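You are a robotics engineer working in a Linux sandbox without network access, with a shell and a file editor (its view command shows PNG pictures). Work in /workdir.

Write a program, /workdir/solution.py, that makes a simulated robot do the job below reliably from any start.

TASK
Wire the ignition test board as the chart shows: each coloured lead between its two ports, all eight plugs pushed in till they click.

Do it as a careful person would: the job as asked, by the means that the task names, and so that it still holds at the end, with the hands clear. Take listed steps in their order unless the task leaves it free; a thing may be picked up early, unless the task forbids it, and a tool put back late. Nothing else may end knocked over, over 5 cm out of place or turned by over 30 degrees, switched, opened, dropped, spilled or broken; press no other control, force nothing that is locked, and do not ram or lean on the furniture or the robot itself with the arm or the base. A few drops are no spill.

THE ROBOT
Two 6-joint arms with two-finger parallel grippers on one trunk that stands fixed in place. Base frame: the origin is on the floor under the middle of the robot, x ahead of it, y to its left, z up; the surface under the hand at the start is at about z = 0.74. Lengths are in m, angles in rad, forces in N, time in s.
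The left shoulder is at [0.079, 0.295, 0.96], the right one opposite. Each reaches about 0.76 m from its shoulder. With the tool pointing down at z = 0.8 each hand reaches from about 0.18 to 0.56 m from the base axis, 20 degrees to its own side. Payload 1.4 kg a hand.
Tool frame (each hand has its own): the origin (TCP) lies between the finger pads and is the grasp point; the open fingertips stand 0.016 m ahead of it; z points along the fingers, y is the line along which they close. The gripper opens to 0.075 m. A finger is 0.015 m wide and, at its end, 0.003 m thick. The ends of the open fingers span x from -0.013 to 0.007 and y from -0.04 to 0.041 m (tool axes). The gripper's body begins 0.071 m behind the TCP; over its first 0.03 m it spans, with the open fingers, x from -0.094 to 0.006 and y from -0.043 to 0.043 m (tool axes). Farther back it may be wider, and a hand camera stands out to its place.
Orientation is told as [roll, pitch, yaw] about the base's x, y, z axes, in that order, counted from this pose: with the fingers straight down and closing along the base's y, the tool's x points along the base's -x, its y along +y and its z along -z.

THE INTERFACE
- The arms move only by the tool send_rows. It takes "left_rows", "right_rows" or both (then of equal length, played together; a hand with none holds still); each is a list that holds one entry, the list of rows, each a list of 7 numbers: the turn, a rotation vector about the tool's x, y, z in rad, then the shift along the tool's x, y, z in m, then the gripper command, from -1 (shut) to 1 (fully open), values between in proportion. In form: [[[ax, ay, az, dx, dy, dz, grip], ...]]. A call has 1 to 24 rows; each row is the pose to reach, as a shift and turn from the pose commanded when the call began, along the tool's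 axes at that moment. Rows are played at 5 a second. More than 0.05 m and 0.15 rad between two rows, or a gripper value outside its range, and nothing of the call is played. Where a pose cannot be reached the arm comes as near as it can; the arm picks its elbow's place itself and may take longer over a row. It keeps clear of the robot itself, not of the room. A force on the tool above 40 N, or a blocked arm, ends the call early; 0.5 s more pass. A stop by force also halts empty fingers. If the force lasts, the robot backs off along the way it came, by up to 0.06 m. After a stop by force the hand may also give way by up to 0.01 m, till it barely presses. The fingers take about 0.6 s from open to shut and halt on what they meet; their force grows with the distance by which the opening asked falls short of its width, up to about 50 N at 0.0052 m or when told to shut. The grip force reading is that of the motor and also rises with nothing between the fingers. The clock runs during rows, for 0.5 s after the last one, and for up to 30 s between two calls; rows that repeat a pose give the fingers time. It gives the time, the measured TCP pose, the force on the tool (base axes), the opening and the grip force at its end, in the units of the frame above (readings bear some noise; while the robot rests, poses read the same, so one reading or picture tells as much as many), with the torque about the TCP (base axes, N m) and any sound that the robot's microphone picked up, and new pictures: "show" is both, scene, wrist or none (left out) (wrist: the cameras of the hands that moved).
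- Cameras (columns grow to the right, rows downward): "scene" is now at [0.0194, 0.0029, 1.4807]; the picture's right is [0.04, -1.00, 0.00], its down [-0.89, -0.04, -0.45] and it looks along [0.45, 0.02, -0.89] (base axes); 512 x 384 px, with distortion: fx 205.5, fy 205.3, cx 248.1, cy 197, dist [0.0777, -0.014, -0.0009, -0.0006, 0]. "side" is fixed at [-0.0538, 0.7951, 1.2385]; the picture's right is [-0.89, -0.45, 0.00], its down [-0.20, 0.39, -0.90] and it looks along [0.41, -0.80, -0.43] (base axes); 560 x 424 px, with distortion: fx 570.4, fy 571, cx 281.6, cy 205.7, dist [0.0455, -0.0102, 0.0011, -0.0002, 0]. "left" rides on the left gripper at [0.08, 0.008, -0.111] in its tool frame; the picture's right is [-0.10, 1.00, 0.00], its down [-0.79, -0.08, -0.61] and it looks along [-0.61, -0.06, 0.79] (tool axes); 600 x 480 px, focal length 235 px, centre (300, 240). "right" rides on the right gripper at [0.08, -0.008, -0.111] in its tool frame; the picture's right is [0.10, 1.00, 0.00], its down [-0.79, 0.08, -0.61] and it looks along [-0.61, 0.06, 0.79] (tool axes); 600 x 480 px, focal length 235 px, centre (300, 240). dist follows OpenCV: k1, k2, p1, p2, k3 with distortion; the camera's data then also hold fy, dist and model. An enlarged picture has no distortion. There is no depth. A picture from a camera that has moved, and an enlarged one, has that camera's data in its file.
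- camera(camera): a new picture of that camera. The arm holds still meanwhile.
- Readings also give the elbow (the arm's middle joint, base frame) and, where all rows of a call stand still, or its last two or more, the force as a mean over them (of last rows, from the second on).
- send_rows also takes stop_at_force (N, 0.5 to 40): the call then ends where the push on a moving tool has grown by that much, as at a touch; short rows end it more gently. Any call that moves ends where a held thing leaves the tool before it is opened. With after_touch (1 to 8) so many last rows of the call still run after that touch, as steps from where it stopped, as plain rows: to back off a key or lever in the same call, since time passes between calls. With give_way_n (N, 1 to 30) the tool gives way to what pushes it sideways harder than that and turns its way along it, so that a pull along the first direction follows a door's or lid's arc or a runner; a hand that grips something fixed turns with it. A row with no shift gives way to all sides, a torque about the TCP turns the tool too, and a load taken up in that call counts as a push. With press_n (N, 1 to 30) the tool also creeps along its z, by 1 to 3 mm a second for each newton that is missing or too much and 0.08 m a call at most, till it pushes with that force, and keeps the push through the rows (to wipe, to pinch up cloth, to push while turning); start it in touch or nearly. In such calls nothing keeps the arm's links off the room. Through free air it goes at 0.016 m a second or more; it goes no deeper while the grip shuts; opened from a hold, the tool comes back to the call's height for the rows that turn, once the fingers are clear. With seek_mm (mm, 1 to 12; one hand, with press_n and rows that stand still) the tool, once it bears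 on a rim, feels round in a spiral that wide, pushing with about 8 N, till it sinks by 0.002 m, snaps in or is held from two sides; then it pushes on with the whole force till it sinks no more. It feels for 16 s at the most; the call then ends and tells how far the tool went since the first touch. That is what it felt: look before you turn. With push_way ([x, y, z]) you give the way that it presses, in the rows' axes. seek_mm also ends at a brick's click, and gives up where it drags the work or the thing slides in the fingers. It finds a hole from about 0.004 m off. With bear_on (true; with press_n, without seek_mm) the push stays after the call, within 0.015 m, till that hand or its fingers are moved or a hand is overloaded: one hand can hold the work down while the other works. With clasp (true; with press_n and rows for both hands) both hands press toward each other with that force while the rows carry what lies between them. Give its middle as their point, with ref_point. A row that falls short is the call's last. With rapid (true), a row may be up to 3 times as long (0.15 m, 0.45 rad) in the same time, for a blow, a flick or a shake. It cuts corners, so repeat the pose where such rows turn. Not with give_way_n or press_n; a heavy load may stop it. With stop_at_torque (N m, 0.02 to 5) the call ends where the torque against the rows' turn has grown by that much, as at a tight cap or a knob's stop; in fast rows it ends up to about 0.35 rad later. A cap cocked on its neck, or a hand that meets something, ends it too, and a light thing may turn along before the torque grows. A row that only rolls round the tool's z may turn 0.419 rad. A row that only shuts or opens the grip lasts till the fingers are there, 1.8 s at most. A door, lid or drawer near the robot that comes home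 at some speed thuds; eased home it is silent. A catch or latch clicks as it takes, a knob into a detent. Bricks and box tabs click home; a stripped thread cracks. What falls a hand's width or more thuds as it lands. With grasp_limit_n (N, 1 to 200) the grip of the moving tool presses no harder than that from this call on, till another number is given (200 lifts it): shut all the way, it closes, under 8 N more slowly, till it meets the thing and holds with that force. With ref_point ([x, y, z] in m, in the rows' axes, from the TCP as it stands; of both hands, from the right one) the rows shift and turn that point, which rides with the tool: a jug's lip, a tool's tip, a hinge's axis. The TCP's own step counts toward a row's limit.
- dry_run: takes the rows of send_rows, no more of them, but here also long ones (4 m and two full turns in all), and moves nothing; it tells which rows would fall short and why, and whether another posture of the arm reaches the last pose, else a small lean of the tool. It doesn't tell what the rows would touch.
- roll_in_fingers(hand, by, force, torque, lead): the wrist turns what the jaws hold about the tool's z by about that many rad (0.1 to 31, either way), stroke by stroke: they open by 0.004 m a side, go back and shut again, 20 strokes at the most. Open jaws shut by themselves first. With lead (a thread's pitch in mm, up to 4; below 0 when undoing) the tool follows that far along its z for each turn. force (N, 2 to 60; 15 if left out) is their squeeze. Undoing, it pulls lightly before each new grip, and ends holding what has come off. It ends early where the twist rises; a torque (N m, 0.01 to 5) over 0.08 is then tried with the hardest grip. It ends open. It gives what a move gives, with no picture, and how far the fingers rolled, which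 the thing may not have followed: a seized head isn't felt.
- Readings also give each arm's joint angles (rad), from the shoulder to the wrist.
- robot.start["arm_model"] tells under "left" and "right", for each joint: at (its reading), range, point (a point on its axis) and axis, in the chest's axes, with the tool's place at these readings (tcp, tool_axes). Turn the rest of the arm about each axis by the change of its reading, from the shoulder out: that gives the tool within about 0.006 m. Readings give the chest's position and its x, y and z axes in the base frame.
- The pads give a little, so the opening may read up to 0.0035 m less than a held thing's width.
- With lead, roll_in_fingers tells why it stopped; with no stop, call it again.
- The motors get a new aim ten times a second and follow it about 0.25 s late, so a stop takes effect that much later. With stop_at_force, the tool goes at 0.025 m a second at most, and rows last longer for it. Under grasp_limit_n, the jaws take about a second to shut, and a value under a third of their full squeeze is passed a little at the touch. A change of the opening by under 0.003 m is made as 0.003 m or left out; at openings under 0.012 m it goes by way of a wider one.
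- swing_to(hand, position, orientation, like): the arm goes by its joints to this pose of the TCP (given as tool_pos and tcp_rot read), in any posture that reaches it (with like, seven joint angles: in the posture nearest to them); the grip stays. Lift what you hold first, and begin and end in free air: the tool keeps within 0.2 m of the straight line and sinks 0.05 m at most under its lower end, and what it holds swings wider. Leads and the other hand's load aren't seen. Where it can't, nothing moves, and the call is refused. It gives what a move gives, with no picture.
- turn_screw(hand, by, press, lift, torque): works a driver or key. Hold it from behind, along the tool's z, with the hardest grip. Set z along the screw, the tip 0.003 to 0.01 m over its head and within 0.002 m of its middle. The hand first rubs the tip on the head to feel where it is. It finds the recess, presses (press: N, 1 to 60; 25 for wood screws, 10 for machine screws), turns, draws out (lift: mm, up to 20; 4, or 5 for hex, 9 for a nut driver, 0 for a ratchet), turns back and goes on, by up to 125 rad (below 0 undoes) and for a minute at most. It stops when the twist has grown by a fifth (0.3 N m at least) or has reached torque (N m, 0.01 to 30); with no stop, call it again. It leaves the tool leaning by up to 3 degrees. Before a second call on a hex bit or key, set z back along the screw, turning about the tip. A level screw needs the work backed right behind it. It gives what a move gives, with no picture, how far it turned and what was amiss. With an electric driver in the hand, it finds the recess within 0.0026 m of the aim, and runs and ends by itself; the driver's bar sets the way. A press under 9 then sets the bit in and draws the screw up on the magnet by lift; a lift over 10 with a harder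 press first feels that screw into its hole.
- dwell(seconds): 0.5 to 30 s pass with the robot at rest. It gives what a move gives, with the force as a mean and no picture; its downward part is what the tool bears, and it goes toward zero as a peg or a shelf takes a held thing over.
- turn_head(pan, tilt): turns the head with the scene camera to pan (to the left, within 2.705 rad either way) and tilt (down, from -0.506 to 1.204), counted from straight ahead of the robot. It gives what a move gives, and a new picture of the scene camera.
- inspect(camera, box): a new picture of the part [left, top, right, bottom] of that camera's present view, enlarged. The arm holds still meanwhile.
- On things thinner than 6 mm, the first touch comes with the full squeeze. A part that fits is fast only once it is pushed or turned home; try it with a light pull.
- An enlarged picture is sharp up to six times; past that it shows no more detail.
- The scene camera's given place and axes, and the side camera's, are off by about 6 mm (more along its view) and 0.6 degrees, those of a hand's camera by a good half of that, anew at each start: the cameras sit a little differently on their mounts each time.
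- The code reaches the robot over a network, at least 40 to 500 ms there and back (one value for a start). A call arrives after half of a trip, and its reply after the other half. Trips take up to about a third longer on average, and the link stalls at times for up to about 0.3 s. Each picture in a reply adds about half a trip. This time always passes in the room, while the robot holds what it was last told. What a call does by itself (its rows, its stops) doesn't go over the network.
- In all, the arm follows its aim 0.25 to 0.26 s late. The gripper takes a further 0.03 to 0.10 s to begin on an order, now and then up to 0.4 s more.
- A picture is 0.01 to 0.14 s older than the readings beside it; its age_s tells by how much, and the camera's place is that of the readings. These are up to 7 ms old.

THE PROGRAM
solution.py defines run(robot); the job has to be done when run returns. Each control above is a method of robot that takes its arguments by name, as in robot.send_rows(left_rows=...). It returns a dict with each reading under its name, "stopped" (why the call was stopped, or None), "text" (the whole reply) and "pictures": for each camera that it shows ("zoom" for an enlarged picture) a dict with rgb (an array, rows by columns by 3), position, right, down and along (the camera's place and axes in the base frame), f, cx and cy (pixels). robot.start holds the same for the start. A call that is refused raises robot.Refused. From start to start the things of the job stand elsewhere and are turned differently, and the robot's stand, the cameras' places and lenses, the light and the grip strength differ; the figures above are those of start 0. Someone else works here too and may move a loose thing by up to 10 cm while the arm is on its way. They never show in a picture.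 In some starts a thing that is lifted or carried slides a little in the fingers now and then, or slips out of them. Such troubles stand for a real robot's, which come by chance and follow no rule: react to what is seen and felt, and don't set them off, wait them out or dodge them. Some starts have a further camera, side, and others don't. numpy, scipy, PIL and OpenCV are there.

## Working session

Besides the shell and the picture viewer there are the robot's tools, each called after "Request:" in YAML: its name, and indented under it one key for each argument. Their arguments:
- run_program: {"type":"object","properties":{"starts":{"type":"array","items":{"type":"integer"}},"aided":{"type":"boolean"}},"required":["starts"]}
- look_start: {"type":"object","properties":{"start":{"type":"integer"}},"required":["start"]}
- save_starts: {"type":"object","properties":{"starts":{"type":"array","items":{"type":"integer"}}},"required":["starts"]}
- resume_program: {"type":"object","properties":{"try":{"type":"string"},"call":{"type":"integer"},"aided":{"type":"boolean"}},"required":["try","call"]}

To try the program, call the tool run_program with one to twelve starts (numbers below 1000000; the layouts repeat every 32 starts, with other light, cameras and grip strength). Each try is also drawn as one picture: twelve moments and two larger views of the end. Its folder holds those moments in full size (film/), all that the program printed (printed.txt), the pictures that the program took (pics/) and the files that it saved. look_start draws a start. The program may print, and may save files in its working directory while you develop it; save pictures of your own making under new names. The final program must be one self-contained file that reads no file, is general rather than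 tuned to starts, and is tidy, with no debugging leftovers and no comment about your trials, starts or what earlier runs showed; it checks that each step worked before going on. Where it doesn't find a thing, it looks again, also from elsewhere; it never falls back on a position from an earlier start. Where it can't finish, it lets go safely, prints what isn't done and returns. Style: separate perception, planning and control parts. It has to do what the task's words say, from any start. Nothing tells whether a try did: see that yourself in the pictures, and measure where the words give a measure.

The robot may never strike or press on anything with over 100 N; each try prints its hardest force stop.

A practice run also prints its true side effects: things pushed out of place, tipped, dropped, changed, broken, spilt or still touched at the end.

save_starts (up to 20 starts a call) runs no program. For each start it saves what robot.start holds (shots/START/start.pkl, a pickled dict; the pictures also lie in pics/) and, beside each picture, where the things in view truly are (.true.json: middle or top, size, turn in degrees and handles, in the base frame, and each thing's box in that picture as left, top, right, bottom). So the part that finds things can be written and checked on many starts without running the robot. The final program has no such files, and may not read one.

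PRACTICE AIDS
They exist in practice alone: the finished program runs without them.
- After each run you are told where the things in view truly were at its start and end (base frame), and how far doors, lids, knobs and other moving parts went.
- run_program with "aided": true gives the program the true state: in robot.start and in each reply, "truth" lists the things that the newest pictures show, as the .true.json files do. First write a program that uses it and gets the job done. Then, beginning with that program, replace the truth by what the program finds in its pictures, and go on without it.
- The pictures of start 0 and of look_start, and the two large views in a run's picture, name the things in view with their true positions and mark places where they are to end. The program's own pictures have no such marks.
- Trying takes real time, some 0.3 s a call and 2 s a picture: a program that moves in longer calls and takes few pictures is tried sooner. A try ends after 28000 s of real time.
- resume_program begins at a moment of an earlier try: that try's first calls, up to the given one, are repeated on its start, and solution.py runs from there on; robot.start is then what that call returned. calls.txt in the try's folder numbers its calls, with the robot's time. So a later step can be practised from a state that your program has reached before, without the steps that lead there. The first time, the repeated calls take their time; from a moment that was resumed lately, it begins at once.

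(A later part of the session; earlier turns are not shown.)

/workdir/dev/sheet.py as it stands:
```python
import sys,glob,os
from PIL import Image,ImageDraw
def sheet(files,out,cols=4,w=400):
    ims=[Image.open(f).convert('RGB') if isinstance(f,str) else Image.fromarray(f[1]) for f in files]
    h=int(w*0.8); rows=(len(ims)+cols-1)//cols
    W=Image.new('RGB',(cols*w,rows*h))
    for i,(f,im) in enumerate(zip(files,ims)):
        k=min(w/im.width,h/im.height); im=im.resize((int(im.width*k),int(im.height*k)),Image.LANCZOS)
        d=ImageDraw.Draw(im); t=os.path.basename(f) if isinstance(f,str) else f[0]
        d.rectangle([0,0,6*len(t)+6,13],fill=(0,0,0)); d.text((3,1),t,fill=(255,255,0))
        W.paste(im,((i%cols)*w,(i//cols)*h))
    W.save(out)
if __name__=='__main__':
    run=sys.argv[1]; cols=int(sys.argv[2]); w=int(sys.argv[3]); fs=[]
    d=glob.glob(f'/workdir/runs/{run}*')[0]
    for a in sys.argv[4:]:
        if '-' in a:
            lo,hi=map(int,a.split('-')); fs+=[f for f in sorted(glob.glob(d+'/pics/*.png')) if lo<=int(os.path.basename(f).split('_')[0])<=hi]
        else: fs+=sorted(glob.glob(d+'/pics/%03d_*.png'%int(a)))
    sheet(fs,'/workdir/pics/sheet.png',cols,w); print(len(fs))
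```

```bash
cd /workdir; cat src/a_head.py src/d_plan.py
```

```text
"""Wire the ignition test board as its chart shows.

The head camera reads the chart and finds the board and the leads.  One plug at a time
is then taken under the eye of a hand camera, stood upright over its port, steered into
the hole by the board's printing and pushed straight down till it clicks.
"""
import copy
from collections import namedtuple

import cv2
import numpy as np
from scipy.optimize import least_squares
from scipy.spatial.transform import Rotation

MM = 0.001
UP = np.array([0.0, 0.0, 1.0])
TABLE_Z = 0.74

# The board's own frame: origin in the mouth of port 3, x to its back, y to its left.
PORT_Y = {"A": 0.2234, "B": 0.1853, "C": 0.1472, "1": 0.076, "2": 0.038, "3": 0.0,
          "4": -0.038, "5": -0.076, "D": -0.145, "E": -0.222}
PORT_HEIGHT, PLATE_HEIGHT = 0.040, 0.014
PLATE_FRONT, PLATE_BACK, PLATE_SIDE, BLOCK_FRONT = -0.040, 0.178, 0.27, -0.017
LETTER_X, LABEL_X = 0.021, -0.0275

# A plug's pin, body and cable boot as (distance ahead of the body's face, radius).
PIN_LENGTH, BODY_LENGTH, BODY_RADIUS = 0.014, 0.0237, 0.006
PLUG_PARTS = [np.array(part) * MM for part in (
    [(0, 1.75), (12, 1.75), (13.4, 1.15), (14, 0.4)],
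    [(-26.8, 3.7), (-25.8, 5.1), (-23.7, 6), (-0.8, 6), (0, 5.3)],
    [(-34, 2.9), (-26.8, 3.7)])]
SHORTEST_LEAD = 0.29
COLOURS = ("red", "white", "yellow", "green")

# The hand, in its tool frame.  A finger's end runs from its toe, on the camera's side, to
# its heel.  The hand holds a plug aslant, with the pin leaning to the side of the camera,
# which so looks squarely at the plug.
TOE, HEEL = np.array([0.005, 0.0, 0.016]), np.array([-0.009, 0.0, 0.018])
GRIP_POINT = np.array([-0.0017, 0.0, 0.0158])
GRIP_BEHIND_FACE, FACE_BEYOND_TOE, AXIS_WITHIN_HEEL = 0.017, 0.0113, 0.0059
USUAL_LEAN, LEAST_LEAN = np.radians([33, 20])
FULL_OPENING, PICK_OPENING = 0.075, 0.021
PLATFORM_FRONT, PLATFORM_TOP = 0.172, 0.905
JOINT_STIFFNESS = np.array([80.0, 80.0, 80.0, 10.0, 10.0, 10.0])


class Setback(Exception):
    """A step did not work out; the job may try it again."""


# ======================================================================================
# Geometry
# ======================================================================================

def unit(v):
    v = np.asarray(v, float)
    return v / np.maximum(np.linalg.norm(v, axis=-1, keepdims=True), 1e-12)


def turn(rotation_vector):
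    return cv2.Rodrigues(np.array(rotation_vector, float))[0]


def turn_vector(rotation):
    return Rotation.from_matrix(rotation).as_rotvec()


def pose(rotation, position):
    result = np.eye(4)
    result[:3, :3], result[:3, 3] = rotation, position
    return result


def inverse(frame):
    return pose(frame[:3, :3].T, -frame[:3, :3].T @ frame[:3, 3])


def apply(frame, points):
    return np.asarray(points, float) @ frame[:3, :3].T + frame[:3, 3]


def shifted(frame, shift):
    return pose(frame[:3, :3], frame[:3, 3] + shift)


def twist(change, pivot):
    """The motion that turns by change[:3] about the pivot and shifts by change[3:]."""
    rotation = turn(change[:3])
    return pose(rotation, pivot + change[3:6] - rotation @ pivot)


def across(axis):
    """Two unit vectors square to the axis and to each other."""
    first = unit(np.cross(axis, np.eye(3)[np.argmin(np.abs(axis))]))
    return first, np.cross(axis, first)


def grid(xs, ys, z=0.0):
    x, y = np.meshgrid(xs, ys, indexing="ij")
    return np.stack([x, y, np.full_like(x, z)], -1)


def ramp(value, low, high):
    return np.clip((value - low) / (high - low), 0, 1)


class Plug(namedtuple("Plug", "face axis")):
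    """Where a plug's body ends and its pin begins, and the way the pin points."""

    def at(self, ahead):
        return self.face + ahead * self.axis

    @property
    def tip(self):
        return self.at(PIN_LENGTH)

    @property
    def middle(self):
        return self.at(-BODY_LENGTH / 2)

    @property
    def grip(self):
        return self.at(-GRIP_BEHIND_FACE)

    @property
    def lean(self):
        """Of a plug in the tool frame: how far its pin leans from the tool's x to its z."""
        return np.arctan2(self.axis[2], self.axis[0])

    @property
    def camera_side(self):
        """Of a plug in the tool frame: the way square to it on which the camera stands."""
        return unit(np.cross([0, 1, 0], self.axis))

    def moved(self, frame):
        return Plug(apply(frame, self.face), self.axis @ frame[:3, :3].T)


def hold_at(lean):
    """A plug in the tool frame, held as far out as it must and as deep as the table allows."""
    axis, side = np.array([[np.cos(lean), 0, np.sin(lean)], [np.sin(lean), 0, -np.cos(lean)]])
    return Plug(axis * (TOE @ axis + FACE_BEYOND_TOE) + side * (min(HEEL @ side, TOE @ side) + AXIS_WITHIN_HEEL), axis)


USUAL_HOLD = hold_at(USUAL_LEAN)


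# ======================================================================================
# Planning
# ======================================================================================

class Chain:
    """The kinematics of one arm, from the robot's own model of it."""

    def __init__(self, model, chest):
        self.joints = [k for k, axis in enumerate(model["axis"]) if np.any(axis)]
        self.home, self.limits, points, axes = (
            np.array(model[key], float)[self.joints] for key in ("at", "range", "point", "axis"))
        self.points, self.axes = apply(chest, points), unit(axes) @ chest[:3, :3].T
        self.tool = chest @ pose(Rotation.from_matrix(np.transpose(model["tool_axes"])).as_matrix(), model["tcp"])

    def forward(self, angles):
        """The tool's pose, and each joint's point and axis."""
        motion, points, axes = np.eye(4), [], []
        for point, axis, angle in zip(self.points, self.axes, angles - self.home):
            points.append(apply(motion, point))
            axes.append(motion[:3, :3] @ axis)
            motion = motion @ twist(np.r_[axis * angle, 0, 0, 0], point)
        return motion @ self.tool, np.array(points), np.array(axes)

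    def tool_at(self, angles):
        return self.forward(angles)[0]

    def within(self, angles):
        return np.clip(angles, self.limits[:, 0] + 0.025, self.limits[:, 1] - 0.025)

    def jacobian(self, angles, tool_point):
        """How a point that rides with the tool moves with each joint."""
        tool, points, axes = self.forward(angles)
        return np.cross(axes, apply(tool, tool_point) - points).T

    def solve(self, goal, angles, margin=0.0, rigour=0.2):
        """The joint angles nearest to these that reach the goal, and what is left over.

        rigour is the length in m that a miss of one radian counts as.
        """
        low, high = self.limits[:, 0] + margin, self.limits[:, 1] - margin
        angles = np.clip(angles, low, high)
        for _ in range(25):
            tool, points, axes = self.forward(angles)
            grip = apply(tool, GRIP_POINT)
            miss = np.r_[apply(goal, GRIP_POINT) - grip, rigour * turn_vector(goal[:3, :3] @ tool[:3, :3].T)]
            slopes = np.r_[np.cross(axes, grip - points).T, rigour * axes.T]
            for _ in range(2):
                step = np.linalg.solve(slopes.T @ slopes + 2e-3 * rigour ** 2 * np.eye(len(angles)), slopes.T @ miss)
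                slopes[:, ((angles <= low) & (step < 0)) | ((angles >= high) & (step > 0))] = 0
            angles = np.clip(angles + step * min(1, 0.5 / max(np.abs(step).max(), 1e-9)), low, high)
            if np.abs(step).max() < 2e-5:
                break
        return angles, np.linalg.norm(miss)

    def nearest(self, goal, angles):
        """Joint angles for the goal; where a joint's stop is in the way, the turn gives."""
        angles, miss = self.solve(goal, angles, 0.045)
        return angles if miss < 1e-4 else self.solve(goal, angles, 0.045, 0.03)[0]

    def ease(self, goal):
        """How far the joints stay from their stops, the elbow from straight and the hand from the
        robot's own platform; below zero if the goal is out of reach."""
        angles, miss = self.solve(goal, self.home)
        if miss > 1e-3:
            return -miss
        shoulder, elbow, wrist = self.forward(angles)[1][1:4]
        bend = np.arccos(np.clip(unit(elbow - shoulder) @ unit(wrist - elbow), -1, 1))
        x, _, z = apply(goal, np.r_[HAND_BULK, FINGER_EDGES]).T
        room = np.maximum(x - PLATFORM_FRONT, z - PLATFORM_TOP).min()
        return min(*(angles - self.limits[:, 0]), *(self.limits[:, 1] - angles), max(bend - 0.3, 0), 8 * room)

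    def path(self, first, last, stride):
        """Joint angles from first to last in steps that make a row each.

        The hand turns as the joints would, and the grip goes straight if it smoothly can.
        """
        start, end = (apply(self.tool_at(angles), GRIP_POINT) for angles in (first, last))
        for straight in (True, False):
            count = max(1, int(np.linalg.norm(end - start) / stride))
            for _ in range(6):
                steps = list(np.linspace(first, last, count + 1))
                for k in range(1, count * straight):
                    rotation = self.tool_at(steps[k])[:3, :3]
                    grip = start + k / count * (end - start)
                    steps[k] = self.nearest(pose(rotation, grip - rotation @ GRIP_POINT), steps[k])
                poses = [self.tool_at(angles) for angles in steps]
                worst = max(row_share(a, b, stride) for a, b in zip(poses, poses[1:]))
                if worst <= 1 and np.abs(np.diff(steps, axis=0)).max() < 0.4:
                    return steps[1:]
                count = min(max(count + 1, int(count * worst * 1.05)), 96)
        raise Setback("there is no smooth way for the arm")


def row_share(first, second, stride):
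    """The step between two poses as a share of what one row may take."""
    step = inverse(first) @ second
    return max(np.linalg.norm(step[:3, 3]) / stride, np.linalg.norm(turn_vector(step[:3, :3])) / 0.14)


def strain(ease):
    """The cost of working this near to the end of an arm's range."""
    return np.inf if ease < 0.05 else 4 * ramp(-ease, -0.3, 0) ** 2


def pose_for(held, plug, side):
    """The tool's pose in which the held plug is this one, with the camera to that side of it."""
    side = unit(side - plug.axis * (side @ plug.axis))
    rotation = (np.c_[plug.axis, side, np.cross(plug.axis, side)]
                @ np.array([held.axis, held.camera_side, np.cross(held.axis, held.camera_side)]))
    return pose(rotation, plug.face - rotation @ held.face)


def upright(tip):
    return Plug(tip + PIN_LENGTH * UP, -UP)


FINGER_EDGES = np.array([HEEL + share * (np.array([-0.094, 0, -0.046]) - HEEL) + [0, side * (0.012 + 0.031 * share), 0]
                         for share in np.linspace(0, 1, 7) for side in (-1, 1)]
                        + [TOE + [0, side * 0.012, 0] for side in (-1, 1)])
HAND_BULK = np.array(
    [(x, y, z) for x, z in ((-0.094, -0.075), (-0.094, -0.1), (0.006, -0.055), (-0.08, -0.15), (-0.08, -0.2),
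                            (-0.01, -0.2)) for y in (-0.043, 0, 0.043)]
    + [(x, y, z) for x in (0.06, 0.1) for y in (-0.03, 0.03) for z in (-0.09, -0.135)])


def headroom(board, tool):
    """The least height of the hand's bulk, and of its fingers' edges, over what is under them."""
    bulk, edges = apply(tool, HAND_BULK), apply(tool, FINGER_EDGES)
    x, y, _ = board.local(bulk).T
    cluttered = (np.abs(y) > PLATE_SIDE + 0.04) | (x > 0.03)
    floor = np.where(cluttered, TABLE_Z + 0.08, board.ground(bulk))
    for port in board.seated:
        floor[np.hypot(x, y - PORT_Y[port]) < 0.03] = board.top + 0.036
    return (bulk[:, 2] - floor).min(), (edges[:, 2] - board.ground(edges)).min()


Grasp = namedtuple("Grasp", "cost held side")
LEAN_COSTS = {33: 0, 40: 0.3, 29: 0.3, 47: 0.7, 25: 0.9, 15: 8, 5: 8.2, -8: 8.5, -20: 9}
GRASP_STYLES = sorted((cost + 0.012 * abs(roll), lean, roll) for lean, cost in LEAN_COSTS.items()
                      for roll in (0, 6, -6, 12, -12, 20, -20, 30, -30, 45, -45, 65, -65, 90, -90, 130, -130))


def plan_grasp(chain, board, plug):
    """The best way to take a plug, or None.  A small lean serves only to lay it elsewhere."""
    sunk = board.ground(plug.middle) + resting_height(np.arcsin(-plug.axis[2])) - plug.middle[2]
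    plug = Plug(plug.face + (sunk if -0.003 < sunk < 0.01 else 0) * UP, plug.axis)
    above = unit(UP - plug.axis * (UP @ plug.axis))
    best = Grasp(np.inf, None, None)
    for cost, lean, roll in GRASP_STYLES:
        if cost >= best.cost:
            break
        held, side = hold_at(np.radians(lean)), turn(plug.axis * np.radians(roll)) @ above
        tool = pose_for(held, plug, side)
        bulk, edges = headroom(board, tool)
        cost += 3 * ramp(-bulk, -0.015, -0.002) + 600 * max(-0.0005 - edges, 0)
        if bulk > 0.002 and edges > -0.003 and cost < best.cost:
            cost += strain(min(chain.ease(tool), chain.ease(shifted(tool, 0.025 * side)) + 0.05))
            if cost < best.cost:
                best = Grasp(cost, held, side)
    return best if best.held else None


def plan_stand(chain, board, port, held=USUAL_HOLD):
    """The best way to hold a plug over a port, or None."""
    options = []
    for yaw in np.radians([0, 12, -12, 24, -24, 36, -36]):
        side = turn(yaw * UP) @ -board.frame[:3, 0]
        ease = min(chain.ease(pose_for(held, upright(board.ports[port] + height * UP), side))
                   for height in (-0.045, 0.03))
        askew = np.arccos(side[:2] @ unit((chain.points[0] - board.ports[port])[:2]))
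        options.append(Grasp(0.6 * abs(yaw) + askew ** 2 + strain(ease - 0.05), held, side))
    best = min(options, key=lambda option: option.cost)
    return best if best.cost < np.inf else None


Move = namedtuple("Move", "cost hand colour plug grasp port")


class Planner:
    """Chooses which plug goes where by which hand."""

    def __init__(self, chains, board):
        self.chains, self.board, self.failures, self.lengths = chains, board, [], {}
        self.stands = {(hand, port): plan_stand(chain, board, port)
                       for hand, chain in chains.items() for port in PORT_Y}

    def ways(self, colour, plug, ports):
        """The ways to bring a plug to one of these ports; those with no port only move it."""
        for hand, chain in self.chains.items():
            grasp = plan_grasp(chain, self.board, plug)
            if grasp is None:
                continue
            cost = grasp.cost + 2.5 * sum(
                (move.hand, move.colour) == (hand, colour) and np.linalg.norm(move.plug.middle - plug.middle) < 0.05
                for move in self.failures)
            yield Move(cost + 12, hand, colour, plug, grasp, None)
            for port in ports:
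                if self.stands[hand, port]:
                    yield Move(cost + self.stands[hand, port].cost, hand, colour, plug, grasp, port)

    def lead_moves(self, colour, sightings, ports):
        """The ways to go on with a lead.

        One that is begun is finished first.  Else it should lie on top, have its ports near
        together and be taken so that its other end is left trailing well away from the port.
        """
        if len(ports) == 1:
            rank = -30
        else:
            covered = len(sightings) < 2 or sightings[0].strand != sightings[1].strand
            rank = 6 * covered + 20 * abs(PORT_Y[ports[0]] - PORT_Y[ports[1]])
            if len(sightings) == 2:
                self.lengths.setdefault(colour, np.linalg.norm(sightings[0].plug.middle - sightings[1].plug.middle))
        for sighting in sightings:
            others = [other.plug.middle for other in sightings if other is not sighting]
            for move in self.ways(colour, sighting.plug, ports):
                cost = move.cost + rank + 5 * sighting.crowding
                if move.port and others:
                    length = np.linalg.norm(others[0] - move.plug.middle)
                    cost += 30 * max(length - 0.08 - np.linalg.norm((others[0] - self.board.ports[move.port])[:2]), 0)
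                yield move._replace(cost=cost)

    def approach(self, move, held, side, anchor):
        """The pose before its port through which a held plug is brought.

        A lead's loose end trails after it, so it is drawn along in front of the board and
        a little past the port: that leaves the loose end well clear of the board.
        """
        board, hole = self.board, self.board.ports[move.port]
        ahead = board.frame[:3, :3]
        spots = [(0.08, 0), (0.05, 0)]
        if anchor is not None:
            past = 0.04 * np.sign((hole - anchor) @ ahead[:, 1])
            spots = [(0.125, past), (0.105, past), (0.08, past)] + spots
        for before, past in spots:
            for swivel in (0, 0.4, -0.4, 0.8, -0.8):
                tool = pose_for(held, upright(hole + ahead @ [-before, past, 0.045]), turn(swivel * UP) @ side)
                if self.chains[move.hand].ease(tool) > 0.12 and headroom(board, tool)[0] > 0.002:
                    return tool
        return pose_for(held, upright(hole + 0.06 * UP), side)

    def resting_place(self, move, held, anchor, ports):
        """The tool's pose that lays the held plug where it is easy to take again.

        The lead is laid out at full stretch from the anchor, its other end, since a slack
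        cable swings the plug round.  Even so it may swing a little.
        """
        board, chain, options = self.board, self.chains[move.hand], []
        span, dip = self.lengths.get(move.colour, SHORTEST_LEAD), 0.0
        if len(ports) == 1:
            span, dip = span - 0.07, 0.3 * (span < 0.33)
        for heading in np.radians(np.arange(0, 360, 6)):
            for shrink in (1.0, 0.85, 0.7):
                middle = np.r_[anchor[:2] + shrink * span * pointing(heading, 0)[:2], TABLE_Z + resting_height(dip)]
                x, y, _ = board.local(middle)
                if not (-0.19 < x < -0.09 and abs(y) < 0.25):
                    continue
                plugs = [Plug(middle + axis * BODY_LENGTH / 2, axis)
                         for axis in pointing(heading + np.array([0, -0.3, 0.3]), np.full(3, dip))]
                tool = pose_for(move.grasp.held, plugs[0], UP)
                lowest = apply(tool, [held.tip, held.grip - BODY_RADIUS * held.camera_side])[:, 2].min() - TABLE_Z
                tool = shifted(tool, (0.007 - min(lowest, *headroom(board, tool))) * UP)
                cost = strain(chain.ease(tool)) + 200 * max(tool[2, 3] - middle[2] - 0.03, 0)
                cost += 5 * np.linalg.norm(middle - move.plug.middle) + 25 * (1 - shrink)
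                if cost < min((option[0] for option in options), default=np.inf):
                    again = [min((way.cost for way in self.ways(move.colour, plug, ports)), default=30) for plug in plugs]
                    options.append((cost + np.mean(again), tool))
        if not options:
            return shifted(pose_for(move.grasp.held, move.plug, move.grasp.side), 0.012 * UP)
        return min(options, key=lambda option: option[0])[1]
```

```bash
cd /workdir; cat src/e_arm.py src/f_job.py
```

```text
# ======================================================================================
# Control
# ======================================================================================

class Stiction:
    """Learns how far each joint sags and stops short of its command, and makes up for it."""

    def __init__(self, count):
        self.state = np.tile([0.0, 0.004], (count, 1))
        self.doubt = np.tile(np.diag([0.004, 0.003]) ** 2, (count, 1, 1))

    @property
    def sag(self):
        return self.state[:, 0]

    def command(self, goal, ways):
        return goal - self.sag + ways * self.state[:, 1]

    def forget(self):
        """After a change of posture the sag is another."""
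        self.doubt += np.diag([0.003, 0.001]) ** 2

    def learn(self, motions, lags):
        for k, (moved, lag) in enumerate(zip(motions, lags)):
            self.doubt[k] += np.diag([0.0006, 0.0003]) ** 2
            way = np.sign(moved)
            if abs(moved) < 0.0004:
                way = np.sign(self.sag[k] - lag)
                if abs(self.sag[k] - lag) < self.state[k, 1] - 0.001:
                    continue
                lag -= way * 0.001
            slope = np.array([1.0, -way])
            gain = self.doubt[k] @ slope / (slope @ self.doubt[k] @ slope + 0.0012 ** 2)
            self.state[k] += gain * (lag - slope @ self.state[k])
            self.doubt[k] -= np.outer(gain, slope @ self.doubt[k])
        self.state[:, 1] = np.clip(self.state[:, 1], 0.001, 0.03)


class Arm:
    """One arm with its hand and camera.

    angles are the joints by the motors and command is what they were last told.  error
    takes the tool's pose by the motors to the true one, as far as the camera has shown.
    astray tells that the robot did not follow a command, so that it is only roughly known.
    """

    def __init__(self, robot, hand):
        start = robot.start
        self.robot, self.hand = robot, hand
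        self.chain = Chain(start["arm_model"][hand], pose(np.transpose(start["chest axes"]), start["chest position"]))
        self.stiction = Stiction(len(self.chain.joints))
        self.angles = self.command = self.came_from = self.chain.home
        self.camera = View(start["pictures"][hand]).moved(inverse(self.chain.tool))
        self.mount, self.mount_error = self.camera.pose, np.eye(4)
        self.error, self.errors = np.eye(4), []
        self.opening = self.width = start[hand + "_grip_width"]
        self.heard, self.astray = [], False

    @property
    def tool(self):
        return self.error @ self.chain.tool_at(self.angles)

    def _call(self, control, **arguments):
        try:
            reply = getattr(self.robot, control)(**arguments)
        except self.robot.Refused as refusal:
            raise Setback(str(refusal)) from refusal
        self.heard += [line for line in reply["text"].splitlines() if line.startswith("heard")]
        if control in ("send_rows", "swing_to"):
            self.width = reply[self.hand + "_grip_width"]
            self.angles = np.array(reply[self.hand + "_joint angles"])[self.chain.joints]
        return reply

    # ---- Seeing ----------------------------------------------------------------------

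    def _view(self, picture):
        """The picture in the tool frame; its camera's place also tells the joints exactly."""
        view = View(picture)
        read = view.pose @ inverse(self.mount)
        self.angles = self.chain.solve(read, self.angles)[0]
        return view.moved(self.mount_error @ inverse(read))

    def look(self):
        """A new picture, in the tool frame."""
        self.camera = self._view(self._call("camera", camera=self.hand)["pictures"][self.hand])
        return self.camera

    def zoom(self, tool_points):
        """An enlarged picture of these points; both are in the tool frame."""
        return self._view(self._call("inspect", camera=self.hand, box=self.camera.box(tool_points))["pictures"]["zoom"])

    def zoom_on(self, points):
        """An enlarged picture of these points; both are in the base frame."""
        view = self.zoom(apply(inverse(self.tool), points))
        return view.moved(self.tool)

    def learn_mount(self):
        """See where the open fingers truly stand before the camera; tell whether that worked."""
        tips, along = toes(self.width + 0.024), 0.012 * USUAL_HOLD.axis
        shift = measure_fingers(self.zoom(np.r_[tips + along, tips - along]), self.width)
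        if shift is not None:
            self.mount_error = shifted(self.mount_error, -shift)
            self.camera = self.camera.moved(pose(np.eye(3), -shift))
        return shift is not None

    def locate(self, board, rough):
        """Look at the board to learn where the hand truly is; tell whether that worked."""
        view = self.look()
        view = view.moved(self.tool)
        correction = register(view, board, rough)
        if correction is None:
            correction = register(view, board, not rough)
        if correction is not None:
            self.error = correction @ self.error
            self.errors.append((self.angles, self.error))
        return correction is not None

    # ---- Moving ----------------------------------------------------------------------

    def _play(self, steps):
        """Command these joint angles in turn, and tell whether the arm went through them all."""
        grip = float(np.clip(2 * self.opening / FULL_OPENING - 1, -1, 1))
        for first in range(0, len(steps), 24):
            start = inverse(self.chain.tool_at(self.command))
            poses = [start @ self.chain.tool_at(angles) for angles in steps[first:first + 24]]
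            rows = [[*map(float, turn_vector(p[:3, :3])), *map(float, p[:3, 3]), grip] for p in poses]
            reply = self._call("send_rows", **{self.hand + "_rows": [rows]})
            fell_short = "out of reach" in reply["text"]
            self.astray = (self.astray or fell_short) and not reply["stopped"]
            if reply["stopped"] or fell_short:
                self.command = self.angles
                return False
            self.command = steps[first:first + 24][-1]
        return True

    def _go(self, steps):
        if not self._play(steps):
            raise Setback("the %s arm was stopped on its way" % self.hand)

    def _angles_for(self, goal, near):
        return self.chain.nearest(inverse(self.error) @ goal, near)

    def travel(self, waypoints, stride=0.04):
        """Go through these true poses, with the error met in the likest posture so far."""
        end = self._angles_for(waypoints[-1], self.chain.home)
        if self.errors:
            self.error = min(reversed(self.errors), key=lambda e: np.linalg.norm(e[0] - end))[1]
        steps = [self.command]
        for waypoint in waypoints:
            steps += self.chain.path(steps[-1], self._angles_for(waypoint, self.chain.home), stride)
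        steps[-1:] = self.chain.path(steps[-2], steps[-1], stride / 2) + steps[-1:]
        self.stiction.forget()
        self._go(steps[1:])

    def swing(self, goal):
        """Go to this pose in free air by the robot's own way, which sets the command afresh."""
        angles = self.chain.nearest(goal, self.chain.home)
        tool, like = self.chain.tool_at(angles), np.zeros(7)
        like[self.chain.joints] = angles
        orientation = Rotation.from_matrix(tool[:3, :3] * [-1, 1, -1]).as_euler("xyz")
        reply = self._call("swing_to", hand=self.hand, position=tool[:3, 3].tolist(),
                           orientation=orientation.tolist(), like=like.tolist())
        self.command, self.astray = self.angles if reply["stopped"] else angles, False

    def withdraw(self, shifts, stride=0.025):
        """Shift the hand from where it is by each of these in turn, without turning it."""
        start, steps = self.tool, [self.command]
        for shift in np.cumsum(shifts, 0):
            steps += self.chain.path(steps[-1], self._angles_for(shifted(start, shift), steps[-1]), stride)
        self._go(steps[1:])

    def _arm_motion(self, shift, tool_point):
        """The change of the joints that shifts a point of the tool with the wrist at rest."""
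        slopes = self.error[:3, :3] @ self.chain.jacobian(self.angles, tool_point)[:, :3]
        return np.r_[np.linalg.solve(slopes, shift), 0, 0, 0]

    def _nudge(self, goal, tool_point, run_up):
        """The joints stick, so they are brought to the goal with a run-up, always from one side."""
        swing = self._arm_motion(run_up, tool_point)
        swing *= np.abs(swing) > 0.008
        self.came_from = np.where(swing, goal + swing, self.angles)
        wanted = goal - self.came_from
        command = np.where(np.abs(wanted) > 0.0004, self.stiction.command(goal, np.sign(wanted)), self.command)
        command = self.chain.within(command)
        steps = self.chain.path(self.command, self.chain.within(command + swing), 0.016)
        self._go(steps + steps[-1:] + self.chain.path(steps[-1], command, 0.01) if swing.any() else steps)

    def nudge_to(self, goal, run_up):
        """A short, exact move to a true pose."""
        self._nudge(self._angles_for(goal, self.angles), GRIP_POINT, run_up)

    def nudge_by(self, shift, tool_point, run_up):
        """Shift a point of the tool a little, with the wrist's joints left at rest."""
        self._nudge(self.angles + self._arm_motion(shift, tool_point), tool_point, run_up)

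    def learn(self):
        """Take note of how a nudge in free air came out, once a picture has shown it."""
        self.stiction.learn(self.angles - self.came_from, self.angles - self.command)

    def press(self, rest, force, tool_point, stride):
        """Bend the soft joints from this true pose so that the point bears with this force."""
        angles = self._angles_for(rest, self.angles)
        torques = self.chain.jacobian(angles, tool_point).T @ (self.error[:3, :3].T @ force)
        command = self.chain.within(angles - self.stiction.sag + torques / JOINT_STIFFNESS)
        self._play(self.chain.path(self.command, command, stride))

    def grip(self, opening):
        self.opening = opening
        self._play([self.command])


NO_RUN_UP = np.zeros(3)
RUN_UP = 0.013
MOST_SETBACKS = 16


def plug_surroundings(plug, margin):
    corners = np.array([[x, y, z] for x in (-1, 1) for y in (-1, 1) for z in (-1, 1)]) * margin
    return np.r_[plug.tip + corners, plug.at(-0.036) + corners]


def park(arm, swivel=0.5):
    """Hold the hand up and aside, where it hides nothing from the head, looking this far outward."""
    outward = np.sign(arm.chain.points[0, 1])
    goal = pose_for(USUAL_HOLD, upright(np.array([0.36, 0.47 * outward, 1.0])), -pointing(swivel * outward, 0))
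    rise = max(0.97 - arm.tool[2, 3], 0)
    try:
        arm.travel([shifted(arm.tool, rise * UP), goal] if rise > 0.01 else [goal], 0.048)
    except Setback:
        if arm.tool[2, 3] < 0.88:
            arm.withdraw([0.1 * UP])
        arm.astray = True
    if arm.astray:
        arm.swing(goal)


class Transfer:
    """One hand takes one plug and seats it, or lays it down in a better place."""

    def __init__(self, arm, planner, move, ports, anchor):
        self.arm, self.planner, self.board = arm, planner, planner.board
        self.move, self.ports, self.anchor = move, ports, anchor
        self.held = self.side = None

    @property
    def plug(self):
        return self.held.moved(self.arm.tool)

    # ---- Taking the plug -------------------------------------------------------------

    def replan(self, plug):
        grasp = plan_grasp(self.arm.chain, self.board, plug)
        if grasp is None:
            raise Setback("the %s plug lies out of reach" % self.move.colour)
        self.move = self.move._replace(plug=plug, grasp=grasp)

    def hover(self):
        """Bring the camera over the plug, following it if it has been moved."""
        arm, colour, flat = self.arm, self.move.colour, len(self.ports) == 2
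        arm.opening = 0.06
        for attempt in range(4):
            expected, grasp = self.move.plug, self.move.grasp
            goal = shifted(pose_for(grasp.held, expected, grasp.side), 0.04 * grasp.side + 0.015 * UP)
            arm.travel([shifted(goal, (0.02 if attempt else 0.09) * UP), goal])
            arm.locate(self.board, True)
            offsets = np.arange(-0.14, 0.14, PLAN_STEP)
            plan = grid(offsets, offsets) + np.r_[expected.middle[:2], self.board.ground(expected.middle) + 0.007]
            seen = [s.plug for s in find_plugs([arm.camera.moved(arm.tool)], self.board, colour, plan, flat)
                    if s.plug.axis @ expected.axis > 0.3]
            if not seen:
                raise Setback("the %s plug was not under the hand" % colour)
            plug = min(seen, key=lambda p: np.linalg.norm(p.middle - expected.middle))
            self.replan(measure_plug(arm.zoom_on(plug_surroundings(plug, 0.008)), colour, plug,
                                     (0.002, 0.012), 0.15 if flat else 0.4) or plug)
            if np.linalg.norm(self.move.plug.middle - expected.middle) < 0.03:
                return
        raise Setback("the %s plug does not stay put" % colour)

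    def step_in(self, standoff, opening):
        """Move the open fingers to this distance over the plug; gives what the grasp still lacks."""
        arm, (_, held, side), plug = self.arm, self.move.grasp, self.move.plug
        arm.opening = opening
        goal = shifted(pose_for(held, plug, side), standoff * side)
        if np.linalg.norm(turn_vector(goal[:3, :3] @ arm.tool[:3, :3].T)) > (0.045 if standoff else 0.09):
            arm.nudge_to(goal, RUN_UP * side)
        else:
            arm.nudge_by(apply(goal, held.grip) - apply(arm.tool, held.grip), held.grip, RUN_UP * side)
        view = arm.zoom_on(plug_surroundings(plug, 0.006))
        if standoff:
            arm.learn()
        plug = (measure_plug(view, self.move.colour, plug, (0.0015, 0.002), 0.15)
                or measure_plug(view, self.move.colour, plug, (0.006, 0.008), 0.4))
        if plug is None:
            raise Setback("lost sight of the %s plug" % self.move.colour)
        self.move = self.move._replace(plug=plug)
        return np.array([held.axis, [0, 1, 0], -held.camera_side]) @ (apply(inverse(arm.tool), plug.grip) - held.grip)

    def close_in(self):
        """Lower the open fingers round the plug, looking after each step."""
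        for _ in range(3):
            if np.abs(self.step_in(0.022, 0.04)[:2]).max() < 0.005:
                break
        self.replan(self.move.plug)
        standoff, touches = 0.009, 0
        for _ in range(10):
            *miss, gap = self.step_in(standoff, PICK_OPENING)
            lined_up = np.abs(miss).max() < (0.002 if standoff else 0.0028)
            touches += not standoff
            if lined_up and gap < (0.0, 0.0015, 0.0025, 0.0046)[min(touches, 3)]:
                return
            standoff = 0.0 if lined_up else 0.009
        raise Setback("could not get the fingers round the %s plug" % self.move.colour)

    def pick(self):
        self.hover()
        self.close_in()
        arm = self.arm
        lying = self.move.plug.moved(inverse(arm.tool))
        axis = unit(lying.axis * [1, 0, 1])
        arm.grip(0.0)
        self.check_grip()
        self.held = Plug(lying.grip * [1, 0, 1] + GRIP_BEHIND_FACE * axis, axis)
        arm.withdraw([0.05 * UP], 0.02)
        self.check_hold()

    def check_grip(self):
        if not 0.008 < self.arm.width < 0.0128:
            raise Setback("the %s hand does not hold a plug" % self.arm.hand)

    def check_hold(self):
        """Measure the plug in the hand anew; gives how far its tip has moved there."""
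        self.check_grip()
        before = self.held
        held, share = measure_held(self.arm.zoom(plug_surroundings(before, 0.004)), before)
        if share < 0.3:
            raise Setback("the plug is not to be seen in the hand")
        self.held = held
        return np.linalg.norm(held.tip - before.tip)

    def fit_to_seat(self):
        held = self.held
        return LEAST_LEAN < held.lean < 1.05 and 0.004 < (held.face - TOE) @ held.axis < 0.019

    # ---- Seating it ------------------------------------------------------------------

    def locate(self, rough=False):
        for _ in range(3):
            if self.arm.locate(self.board, rough):
                return
            self.arm.withdraw([0.012 * UP])
        raise Setback("the %s hand's camera does not recognise the board" % self.arm.hand)

    def carry(self, hole):
        """Stand the plug upright and bring it over its port from the front."""
        stand = plan_stand(self.arm.chain, self.board, self.move.port, self.held)
        if stand is None:
            raise Setback("port %s is out of reach" % self.move.port)
        self.side, trailing = stand.side, self.anchor if len(self.ports) == 2 else None
        self.arm.travel([self.planner.approach(self.move, self.held, self.side, trailing),
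                         pose_for(self.held, upright(hole + 0.03 * UP), self.side)], 0.03)
        self.check_grip()
        self.locate(True)
        self.check_hold()

    def line_up(self, target):
        """Bring the upright pin to just over the target."""
        arm = self.arm
        for attempt in range(10):
            if not self.fit_to_seat():
                raise Setback("the plug sits badly in the hand")
            plug = self.plug
            miss, height = np.linalg.norm((plug.tip - target)[:2]), plug.tip[2] - target[2]
            tilt = np.linalg.norm(plug.axis[:2])
            if miss < 0.0009 + 0.00008 * attempt and height < 0.007 and tilt < 0.04:
                if self.check_hold() < 0.001:
                    return
                continue
            if tilt > (0.02 if height > 0.012 else 0.04):
                arm.nudge_to(pose_for(self.held, upright(target + 0.007 * UP), self.side), RUN_UP * UP)
            else:
                aim = target + (0.006 if height > 0.012 else 0.0035) * UP
                arm.nudge_by(aim - plug.tip, self.held.tip, RUN_UP * UP)
            self.check_grip()
            self.locate()
            if self.plug.tip[2] > target[2] + 0.0008:
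                arm.learn()

    def enter(self, hole):
        """Set the tip into the hole; where it meets the rim, try along the line of sight."""
        for short in np.array([0.3, -1.0, 1.6, 0.3, -2.2, 2.8]) * MM:
            target = hole + short * self.side
            self.line_up(target)
            for run_up in (RUN_UP * UP, NO_RUN_UP):
                self.arm.nudge_by(target - 0.003 * UP - self.plug.tip, self.held.tip, run_up)
                self.locate()
                offset = self.plug.tip - hole
                if offset[2] < -0.001 and np.linalg.norm(offset[:2]) < 0.004:
                    return
            self.arm.nudge_by(target + 0.004 * UP - self.plug.tip, self.held.tip, RUN_UP * UP)
            self.locate()
            self.arm.learn()
        raise Setback("the pin did not find its hole")

    def push_home(self, hole):
        """Push straight down, harder each time, till the plug clicks; tell whether it did."""
        arm, start, top = self.arm, self.arm.tool, self.plug.tip[2]
        room = PIN_LENGTH + top - hole[2]
        arm.heard.clear()

        def rest(ahead):
            return shifted(start, -min(top - self.plug.tip[2] + ahead, room) * UP)

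        def clicked():
            return any("snap" in sound or "click" in sound for sound in arm.heard)

        for force in (5, 9, 13, 16, 20, 24, 29):
            arm.press(rest(0.003), -force * UP, self.held.face, 0.02 if force < 14 else 0.048)
            if clicked() or not 0.008 < arm.width:
                break
        arm.press(rest(0.0), np.zeros(3), self.held.face, 0.04)
        if arm.locate(self.board, False) and hole[2] - self.plug.tip[2] < PIN_LENGTH - 0.002:
            self.check_hold()
        return clicked() and hole[2] - self.plug.tip[2] > PIN_LENGTH - 0.005

    def pull_out(self):
        """Draw the pin straight up out of its hole, harder each time."""
        arm, rest = self.arm, shifted(self.arm.tool, 0.03 * UP)
        for force in (0, 5, 10, 15, 21):
            arm.press(rest, force * UP, self.held.face, 0.03)
            if self.plug.tip[2] > self.board.top + 0.006:
                return
        self.held = None
        raise Setback("the plug sticks in port %s" % self.move.port)

    def seat(self):
        hole = self.board.ports[self.move.port]
        for _ in range(2):
            self.carry(hole)
            self.enter(hole)
            if self.push_home(hole):
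                self.board.seated.add(self.move.port)
                self.held = None
                self.arm.grip(PICK_OPENING)
                self.arm.withdraw([-0.085 * self.arm.tool[:3, 2]])
                return
            self.pull_out()
        raise Setback("the plug did not click")

    # ---- Laying it down --------------------------------------------------------------

    def lay_down(self):
        arm, move = self.arm, self.move
        anchor = move.plug.middle - SHORTEST_LEAD * unit(move.plug.axis * [1, 1, 0]) if self.anchor is None else self.anchor
        goal = self.planner.resting_place(move, self.held, anchor, self.ports)
        if self.side is not None:
            self.pull_out()
            arm.travel([self.planner.approach(move, self.held, self.side, None)], 0.03)
        arm.travel([shifted(goal, 0.06 * UP), shifted(goal, 0.02 * UP)], 0.03)
        arm.locate(self.board, True)
        arm.nudge_to(goal, NO_RUN_UP)
        self.held = None

    def clear_off(self):
        """Put down what the hand still holds, and park it."""
        arm = self.arm
        for _ in range(3):
            try:
                if self.held is not None and arm.width > 0.002:
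                    self.lay_down()
                if arm.opening < PICK_OPENING:
                    arm.grip(PICK_OPENING + 0.004)
                    arm.withdraw([-0.04 * arm.tool[:3, 2]])
                return park(arm)
            except Setback as trouble:
                print("While clearing off:", trouble)

    def carry_out(self):
        try:
            self.pick()
            if self.move.port and self.fit_to_seat():
                self.seat()
        finally:
            self.clear_off()


class Job:
    """The wiring, from the first look to the last."""

    def __init__(self, robot):
        self.robot = robot
        self.arms = {hand: Arm(robot, hand) for hand in ("left", "right")}
        self.board = self.scene = self.planner = None
        self.wires = {}

    def open_ports(self, colour):
        return [port for port, wire in self.wires.items() if wire == colour and port not in self.board.seated]

    def scene_zoom(self, frame, xs, ys, zs):
        corners = apply(frame, [[x, y, z] for x in xs for y in ys for z in zs])
        return View(self.robot.inspect(camera="scene", box=self.scene.box(corners))["pictures"]["zoom"])

    def find_board(self):
        for pan, tilt in ((0, 1.05), (0.25, 0.95), (-0.25, 0.95), (0, 0.8)):
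            self.scene = View(self.robot.turn_head(pan=pan, tilt=tilt)["pictures"]["scene"])
            frame = spot_board(self.scene)
            if frame is None:
                continue
            try:
                self.wires = self.wires or read_chart(self.scene_zoom(frame, (0.2, 0.33), (-0.21, 0.21), (0.05, 0.2)))
                halves = [self.scene_zoom(frame, (-0.05, 0.05), ys, (0,)) for ys in ((-0.03, 0.27), (-0.27, 0.03))]
                return Board(halves, frame)
            except Setback as trouble:
                print("Looking again:", trouble)
        raise Setback("the board and its chart were not found")

    def prepare(self):
        for arm in self.arms.values():
            for swivel in (0.1, -0.25, 0.5, -0.5):
                park(arm, swivel)
                if arm.learn_mount():
                    break
        self.board = self.find_board()
        self.planner = Planner({hand: arm.chain for hand, arm in self.arms.items()}, self.board)

    def head_views(self, xs):
        return [self.scene_zoom(self.board.frame, xs, ys, (-PORT_HEIGHT,)).moved(self.board.scene_error)
                for ys in ((-0.04, 0.33), (-0.33, 0.04))]

    def loose_plugs(self, views, colour, xs):
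        board = self.board
        plan = board.point(grid(np.arange(*xs, PLAN_STEP), np.arange(-0.35, 0.35, PLAN_STEP), 0.007 - PORT_HEIGHT))

        def is_loose(plug):
            sight = unit(plug.middle - views[0].eye)
            return all(np.linalg.norm(np.cross(board.ports[port] + 0.012 * UP - plug.middle, sight)) > 0.018
                       for port in board.seated)

        return [s for s in find_plugs(views, board, colour, plan, len(self.open_ports(colour)) == 2) if is_loose(s.plug)]

    def check_seated(self, views):
        """Count a port as open again if no plug shows in it and one too many lies loose."""
        for port in sorted(self.board.seated):
            hole, colour = self.board.ports[port], self.wires[port]
            if (not stands_in(clearest(views, hole), colour, hole)
                    and len(self.loose_plugs(views, colour, (-0.27, 0.04))) > len(self.open_ports(colour))):
                print("Port %s has lost its plug." % port)
                self.board.seated.remove(port)

    def survey(self):
        """Check the seated plugs, and find the loose ones of each unfinished lead."""
        views = self.head_views((-0.25, 0.05))
        self.check_seated(views)
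        loose = {colour: self.loose_plugs(views, colour, (-0.27, 0.04)) for colour in COLOURS if self.open_ports(colour)}
        missing = [colour for colour, sightings in loose.items() if not sightings]
        if missing:
            views = self.head_views((-0.06, 0.24))
            loose.update({colour: self.loose_plugs(views, colour, (-0.04, 0.24)) for colour in missing})
        return {colour: sightings[:len(self.open_ports(colour))] for colour, sightings in loose.items()}

    def choose(self, loose):
        moves = [move for colour, sightings in loose.items()
                 for move in self.planner.lead_moves(colour, sightings, self.open_ports(colour))]
        if not moves:
            raise Setback("no loose plug was seen within reach")
        return min(moves, key=lambda move: move.cost)

    def other_end(self, move, loose):
        """Where the other end of the moved lead is, if that is known."""
        ends = [self.board.ports[port] for port in self.board.seated if self.wires[port] == move.colour]
        ends += [s.plug.middle for s in loose[move.colour] if s.plug is not move.plug]
        return ends[0] if ends else None

    def wire(self):
        setbacks = 0
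        while setbacks < MOST_SETBACKS:
            loose, move = self.survey(), None
            if not loose:
                return
            try:
                move = self.choose(loose)
                Transfer(self.arms[move.hand], self.planner, move, self.open_ports(move.colour),
                         self.other_end(move, loose)).carry_out()
            except Setback as trouble:
                print("Setback:", trouble)
            if move is None or move.port not in self.board.seated:
                setbacks += 1
                self.planner.failures += [move] if move else []


def run(robot):
    job = Job(robot)
    try:
        job.prepare()
    except Setback as trouble:
        print("Nothing is wired:", trouble)
        return
    job.wire()
    undone = [port for colour in COLOURS for port in job.open_ports(colour)]
    if undone:
        print("Not done:", ", ".join("%s plug in port %s" % (job.wires[port], port) for port in undone))
    else:
        print("All eight plugs have clicked into their ports.")
```

```bash
cd /workdir; cat dev/harness.py; cat dev/pics.py; cat dev/sum.sh; ls runs/025_start8 runs/025_start8/film
```

```text
# ---- dev harness ----
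import pickle as _pk, glob as _glob, time as _time, traceback as _tb, os as _os
def _pack(r):
    r=dict(r); r['pictures']={k:{**p,'rgb':cv2.imencode('.png',np.asarray(p['rgb'],np.uint8),[cv2.IMWRITE_PNG_COMPRESSION,1])[1]} for k,p in r.get('pictures',{}).items()}; return r
def _unpack(r):
    r=dict(r); r['pictures']={k:{**p,'rgb':cv2.imdecode(p['rgb'],1)} for k,p in r.get('pictures',{}).items()}; return r
class Ended(BaseException): pass
class Proxy:
    def __init__(s,robot,old=None,upto=0,limit=10**9):
        s.robot,s.old,s.upto,s.limit=robot,old,upto,limit
        s.log=[old[0] if old else ('start',{},_pack(robot.start))]; s.start=_unpack(s.log[0][2]); s.last=s.start
        s.Refused=robot.Refused if robot else type('Refused',(Exception,),{})
    def __getattr__(s,name):
        def call(**kw):
            n=len(s.log)
            if n<=s.upto and n<len(s.old):
                assert s.old[n][0]==name,(n,s.old[n][0],name); s.log.append(s.old[n]); r=_unpack(s.old[n][2])
            else:
                if s.robot is None or n>s.limit: raise Ended()
                r=getattr(s.robot,name)(**kw); s.log.append((name,kw,_pack(r)))
            s.last=r
            if name in ('send_rows','swing_to'):
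                x=[l for l in r['text'].split('\n') if l.strip() and not l.startswith(('left_','right_','chest','head pan','t:','left joints','right joints','stops so'))]
                if x: T('TXT',x)
            return r
        return call
PX=None; TR=[]; VERBOSE=False
def T(*a):
    s=f'{len(PX.log)-1:3d} '+' '.join(str(x) for x in a); TR.append(s)
    if VERBOSE: print(s)
def _n(v,k=1e3,d=1): return '['+' '.join(f'{x*k:.{d}f}' for x in np.ravel(v))+']'
def _truth(colour,near):
    t=[x for x in PX.last.get('truth',[]) if x['name'].startswith(colour) and 'plug' in x['name']]
    if not t or JOB.board is None: return ''
    o=JOB.board.frame[:3,3]; true=np.round((o-[.4335,.065,.78])/.05)*.05+[.4335,.065,.78]
    p=JOB.board.local(near)+true; x=min(t,key=lambda x:np.linalg.norm(x['centre']-p))
    return f"truth-err{_n(p-x['centre'])} dip{90-x['tilt']}"
def _wrap(owner,name,after):
    f=owner[name] if isinstance(owner,dict) else getattr(owner,name)
    def g(*a,**k):
        r=f(*a,**k); after(r,*a,**k); return r
    if isinstance(owner,dict): owner[name]=g
    else: setattr(owner,name,g)
_G=globals(); JOB=None; ST={}
def _setjob(r,job,robot):
    global JOB; JOB=job
_wrap(Job,'__init__',_setjob)
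def _pl(p): return f"{_n(JOB.board.local(p.middle))} hd{np.degrees(np.arctan2(p.axis[1],p.axis[0])):.0f} dip{np.degrees(np.arcsin(-p.axis[2])):.0f}"
_wrap(_G,'measure_fingers',lambda r,*a:T('fingers',None if r is None else _n(r)))
def _choose(r,job,loose):
    ST.update(move=r,tr=None); T('CHOOSE t=%.0f'%ST.get('t',0),r.hand,r.colour,r.port,round(r.cost,2),_pl(r.plug),_truth(r.colour,r.plug.at(-.006)),_gr(r.grasp,r.plug),'crowd',[round(float(s.crowding),1) for v in loose.values() for s in v])
def _gr(g,p): return 'lean%.0f roll%.0f c%.1f'%(np.degrees(g.held.lean),np.degrees(np.arctan2(np.cross(UP,g.side)@p.axis,UP@g.side)),g.cost)
_wrap(Job,'choose',_choose)
_wrap(Transfer,'__init__',lambda r,s,*a:ST.update(tr=s))
_wrap(Transfer,'replan',lambda r,s,p:T(' replan',_gr(s.move.grasp,p)))
_wrap(Planner,'resting_place',lambda r,*a:T('REST',_n(JOB.board.local(r[:3,3])),_n(r[:3,0],1,2)))
_wrap(_G,'match_edges',lambda r,*a,**k:ST.update(share=max(r[1],ST.get('share',0))))
_wrap(_G,'stands_in',lambda r,v,c,h:T(' stands',c,r,round(ST.pop('share',0),2)) if c=='white' or not r else None)
def _mp(r,view,colour,guess,*a):
    sh=ST.pop('share',0); ST.setdefault('fits',[]).append((len(PX.log)-1,view,r or guess,False)) if VERBOSE else None
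    if r is None: return T('plug None',round(sh,2))
    tr=ST['tr']; h=tr.move.grasp.held; m=apply(inverse(tr.arm.tool),r.grip)-h.grip
    T(' plug',_pl(r),f'sh{sh:.2f}',_truth(colour,r.at(-.006)),'miss',_n([m@h.axis,m[1],m@h.camera_side]))
_wrap(_G,'measure_plug',_mp)
def _mh(r,view,*a):
    ST.pop('share',0); arm=ST['tr'].arm; h=r[0]
    ST.setdefault('fits',[]).append((len(PX.log)-1,view,h,True)) if VERBOSE else None
    T(' held out%.1f deep%.1f y%.1f lean%.1f yaw%.1f'%((h.face-TOE)@h.axis*1e3,(h.face-HEEL)@h.camera_side*1e3,h.grip[1]*1e3,np.degrees(h.lean),57.3*h.axis[1]),f'sh{r[1]:.2f} w{arm.width*1e3:.1f}',_truth(ST['move'].colour,h.moved(arm.tool).at(-.006)))
_wrap(_G,'measure_held',_mh)
def _loc(r,arm,board,rough):
    s=''; tr=ST.get('tr')
    if tr and tr.held is not None and tr.side is not None:
        p=tr.plug; o=p.tip-board.ports[tr.move.port]; sd=tr.side
        s=f"tip{_n([o@sd,o@np.cross(UP,sd),o[2]])} tilt{_n(p.axis[:2],57.3)}"
    if rough or not r: s+=f" err{_n(arm.tool[:3,3]-arm.chain.tool_at(arm.angles)[:3,3])}{_n(turn_vector(arm.error[:3,:3]),57.3)}"
    T(' loc' if r else ' NOLOC',s)
_wrap(Arm,'locate',_loc)
_wrap(Arm,'press',lambda r,arm,rest,force,*a:T(' press %.0f'%-force[2],PX.last[arm.hand+'_ft_force'],_n(arm.tool[:3,3]-rest[:3,3])))
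_wrap(Arm,'_play',lambda r,*a:ST.update(t=PX.last['t']))
_wrap(Arm,'grip',lambda r,arm,o:T(' grip',o,arm.width))
_co=Transfer.clear_off
def _clear(self):
    import sys
    if isinstance(sys.exc_info()[1],Ended): return
    return _co(self)
Transfer.clear_off=_clear
_si=Setback.__init__
def _sb(self,*a): Exception.__init__(self,*a); T('SETBACK',*a)
Setback.__init__=_sb
_run=run
def print(*a,**k): _bi.print(*a,**k) if PX is None else T('PRINT',*a) if 'Setback' not in str(a[0]) else None
import builtins as _bi
def load_log(tag): return _pk.load(open(sorted(_glob.glob(f'/workdir/runs/'+(tag.replace('.','_start') if '.' in tag else tag+'*')+'/log2.pkl'))[0],'rb'))
def run(robot,resume=RESUME,limit=LIMIT):
    global PX
    PX=Proxy(robot,load_log(resume[0]),resume[1],limit) if resume else Proxy(robot,limit=limit)
    try: _run(PX)
    except Ended: T('ended')
    except Exception: T(_tb.format_exc()[-500:] if "Setback" not in _tb.format_exc()[-200:] else "gave up"); _bi.print(TR[-1][-150:])
    finally:
        if JOB and JOB.board: _bi.print('seated',len(JOB.board.seated),'calls',len(PX.log),'setbacks',sum('SETBACK' in x for x in TR),'rests',sum('REST' in x for x in TR))
        if robot is not None:
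            _pk.dump(PX.log,open('log2.pkl','wb')); open('trace.txt','w').write('\n'.join(TR)+'\n')
import sys; sys.path.insert(0,'/workdir'); sys.path.insert(0,'/workdir/dev')
import solution as S, numpy as np, cv2
from sheet import sheet
out=[]; args=[a for a in sys.argv[1:] if ':' in a]; rest=[int(a) for a in sys.argv[1:] if ':' not in a]+[3,420][len(sys.argv)-1-len(args):]
for a in args:
    tag,want=a.split(':'); L=S.load_log(tag)
    out+=[(f'{tag} {n} {k}',p['rgb']) for n in map(int,want.split(',')) for k,p in S._unpack(L[n][2])['pictures'].items()]
sheet(out,'/workdir/dev/out.png',*rest[:2])
#!/bin/bash
# sum.sh RUN : short summary of traces
for d in /workdir/runs/$1*; do [ -f $d/trace.txt ] || continue; echo "== $(basename $d) $(grep -E CHOOSE $d/trace.txt | awk '{printf "%s:%s-%s-%s ",$1,substr($4,1,1),substr($5,1,1),$6}')"
grep -E "SETBACK|NOLOC|plug None|fingers None|TXT|Error|REST|stands.*False|PRINT" $d/trace.txt | grep -vE "heard: snap|TXT \['stopped in row [0-9]+ \((left|right) hand\): the arm was blocked; the commanded pose is now the measured one'\]|All eight" | sed 's/; the commanded pose is now the measured one//; s/, approached as far as the arm can//; s/ err\[.*//' | cut -c1-${2:-120} | head -${3:-14}; done
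runs/025_start8:
calls.txt
film
film.png
log2.pkl
pics
printed.txt
solution.py
trace.txt

runs/025_start8/film:
00_0s.png
01_29s.png
02_56s.png
03_78s.png
04_104s.png
05_130s.png
06_167s.png
07_210s.png
08_263s.png
09_333s.png
10_416s.png
11_509s.png
```

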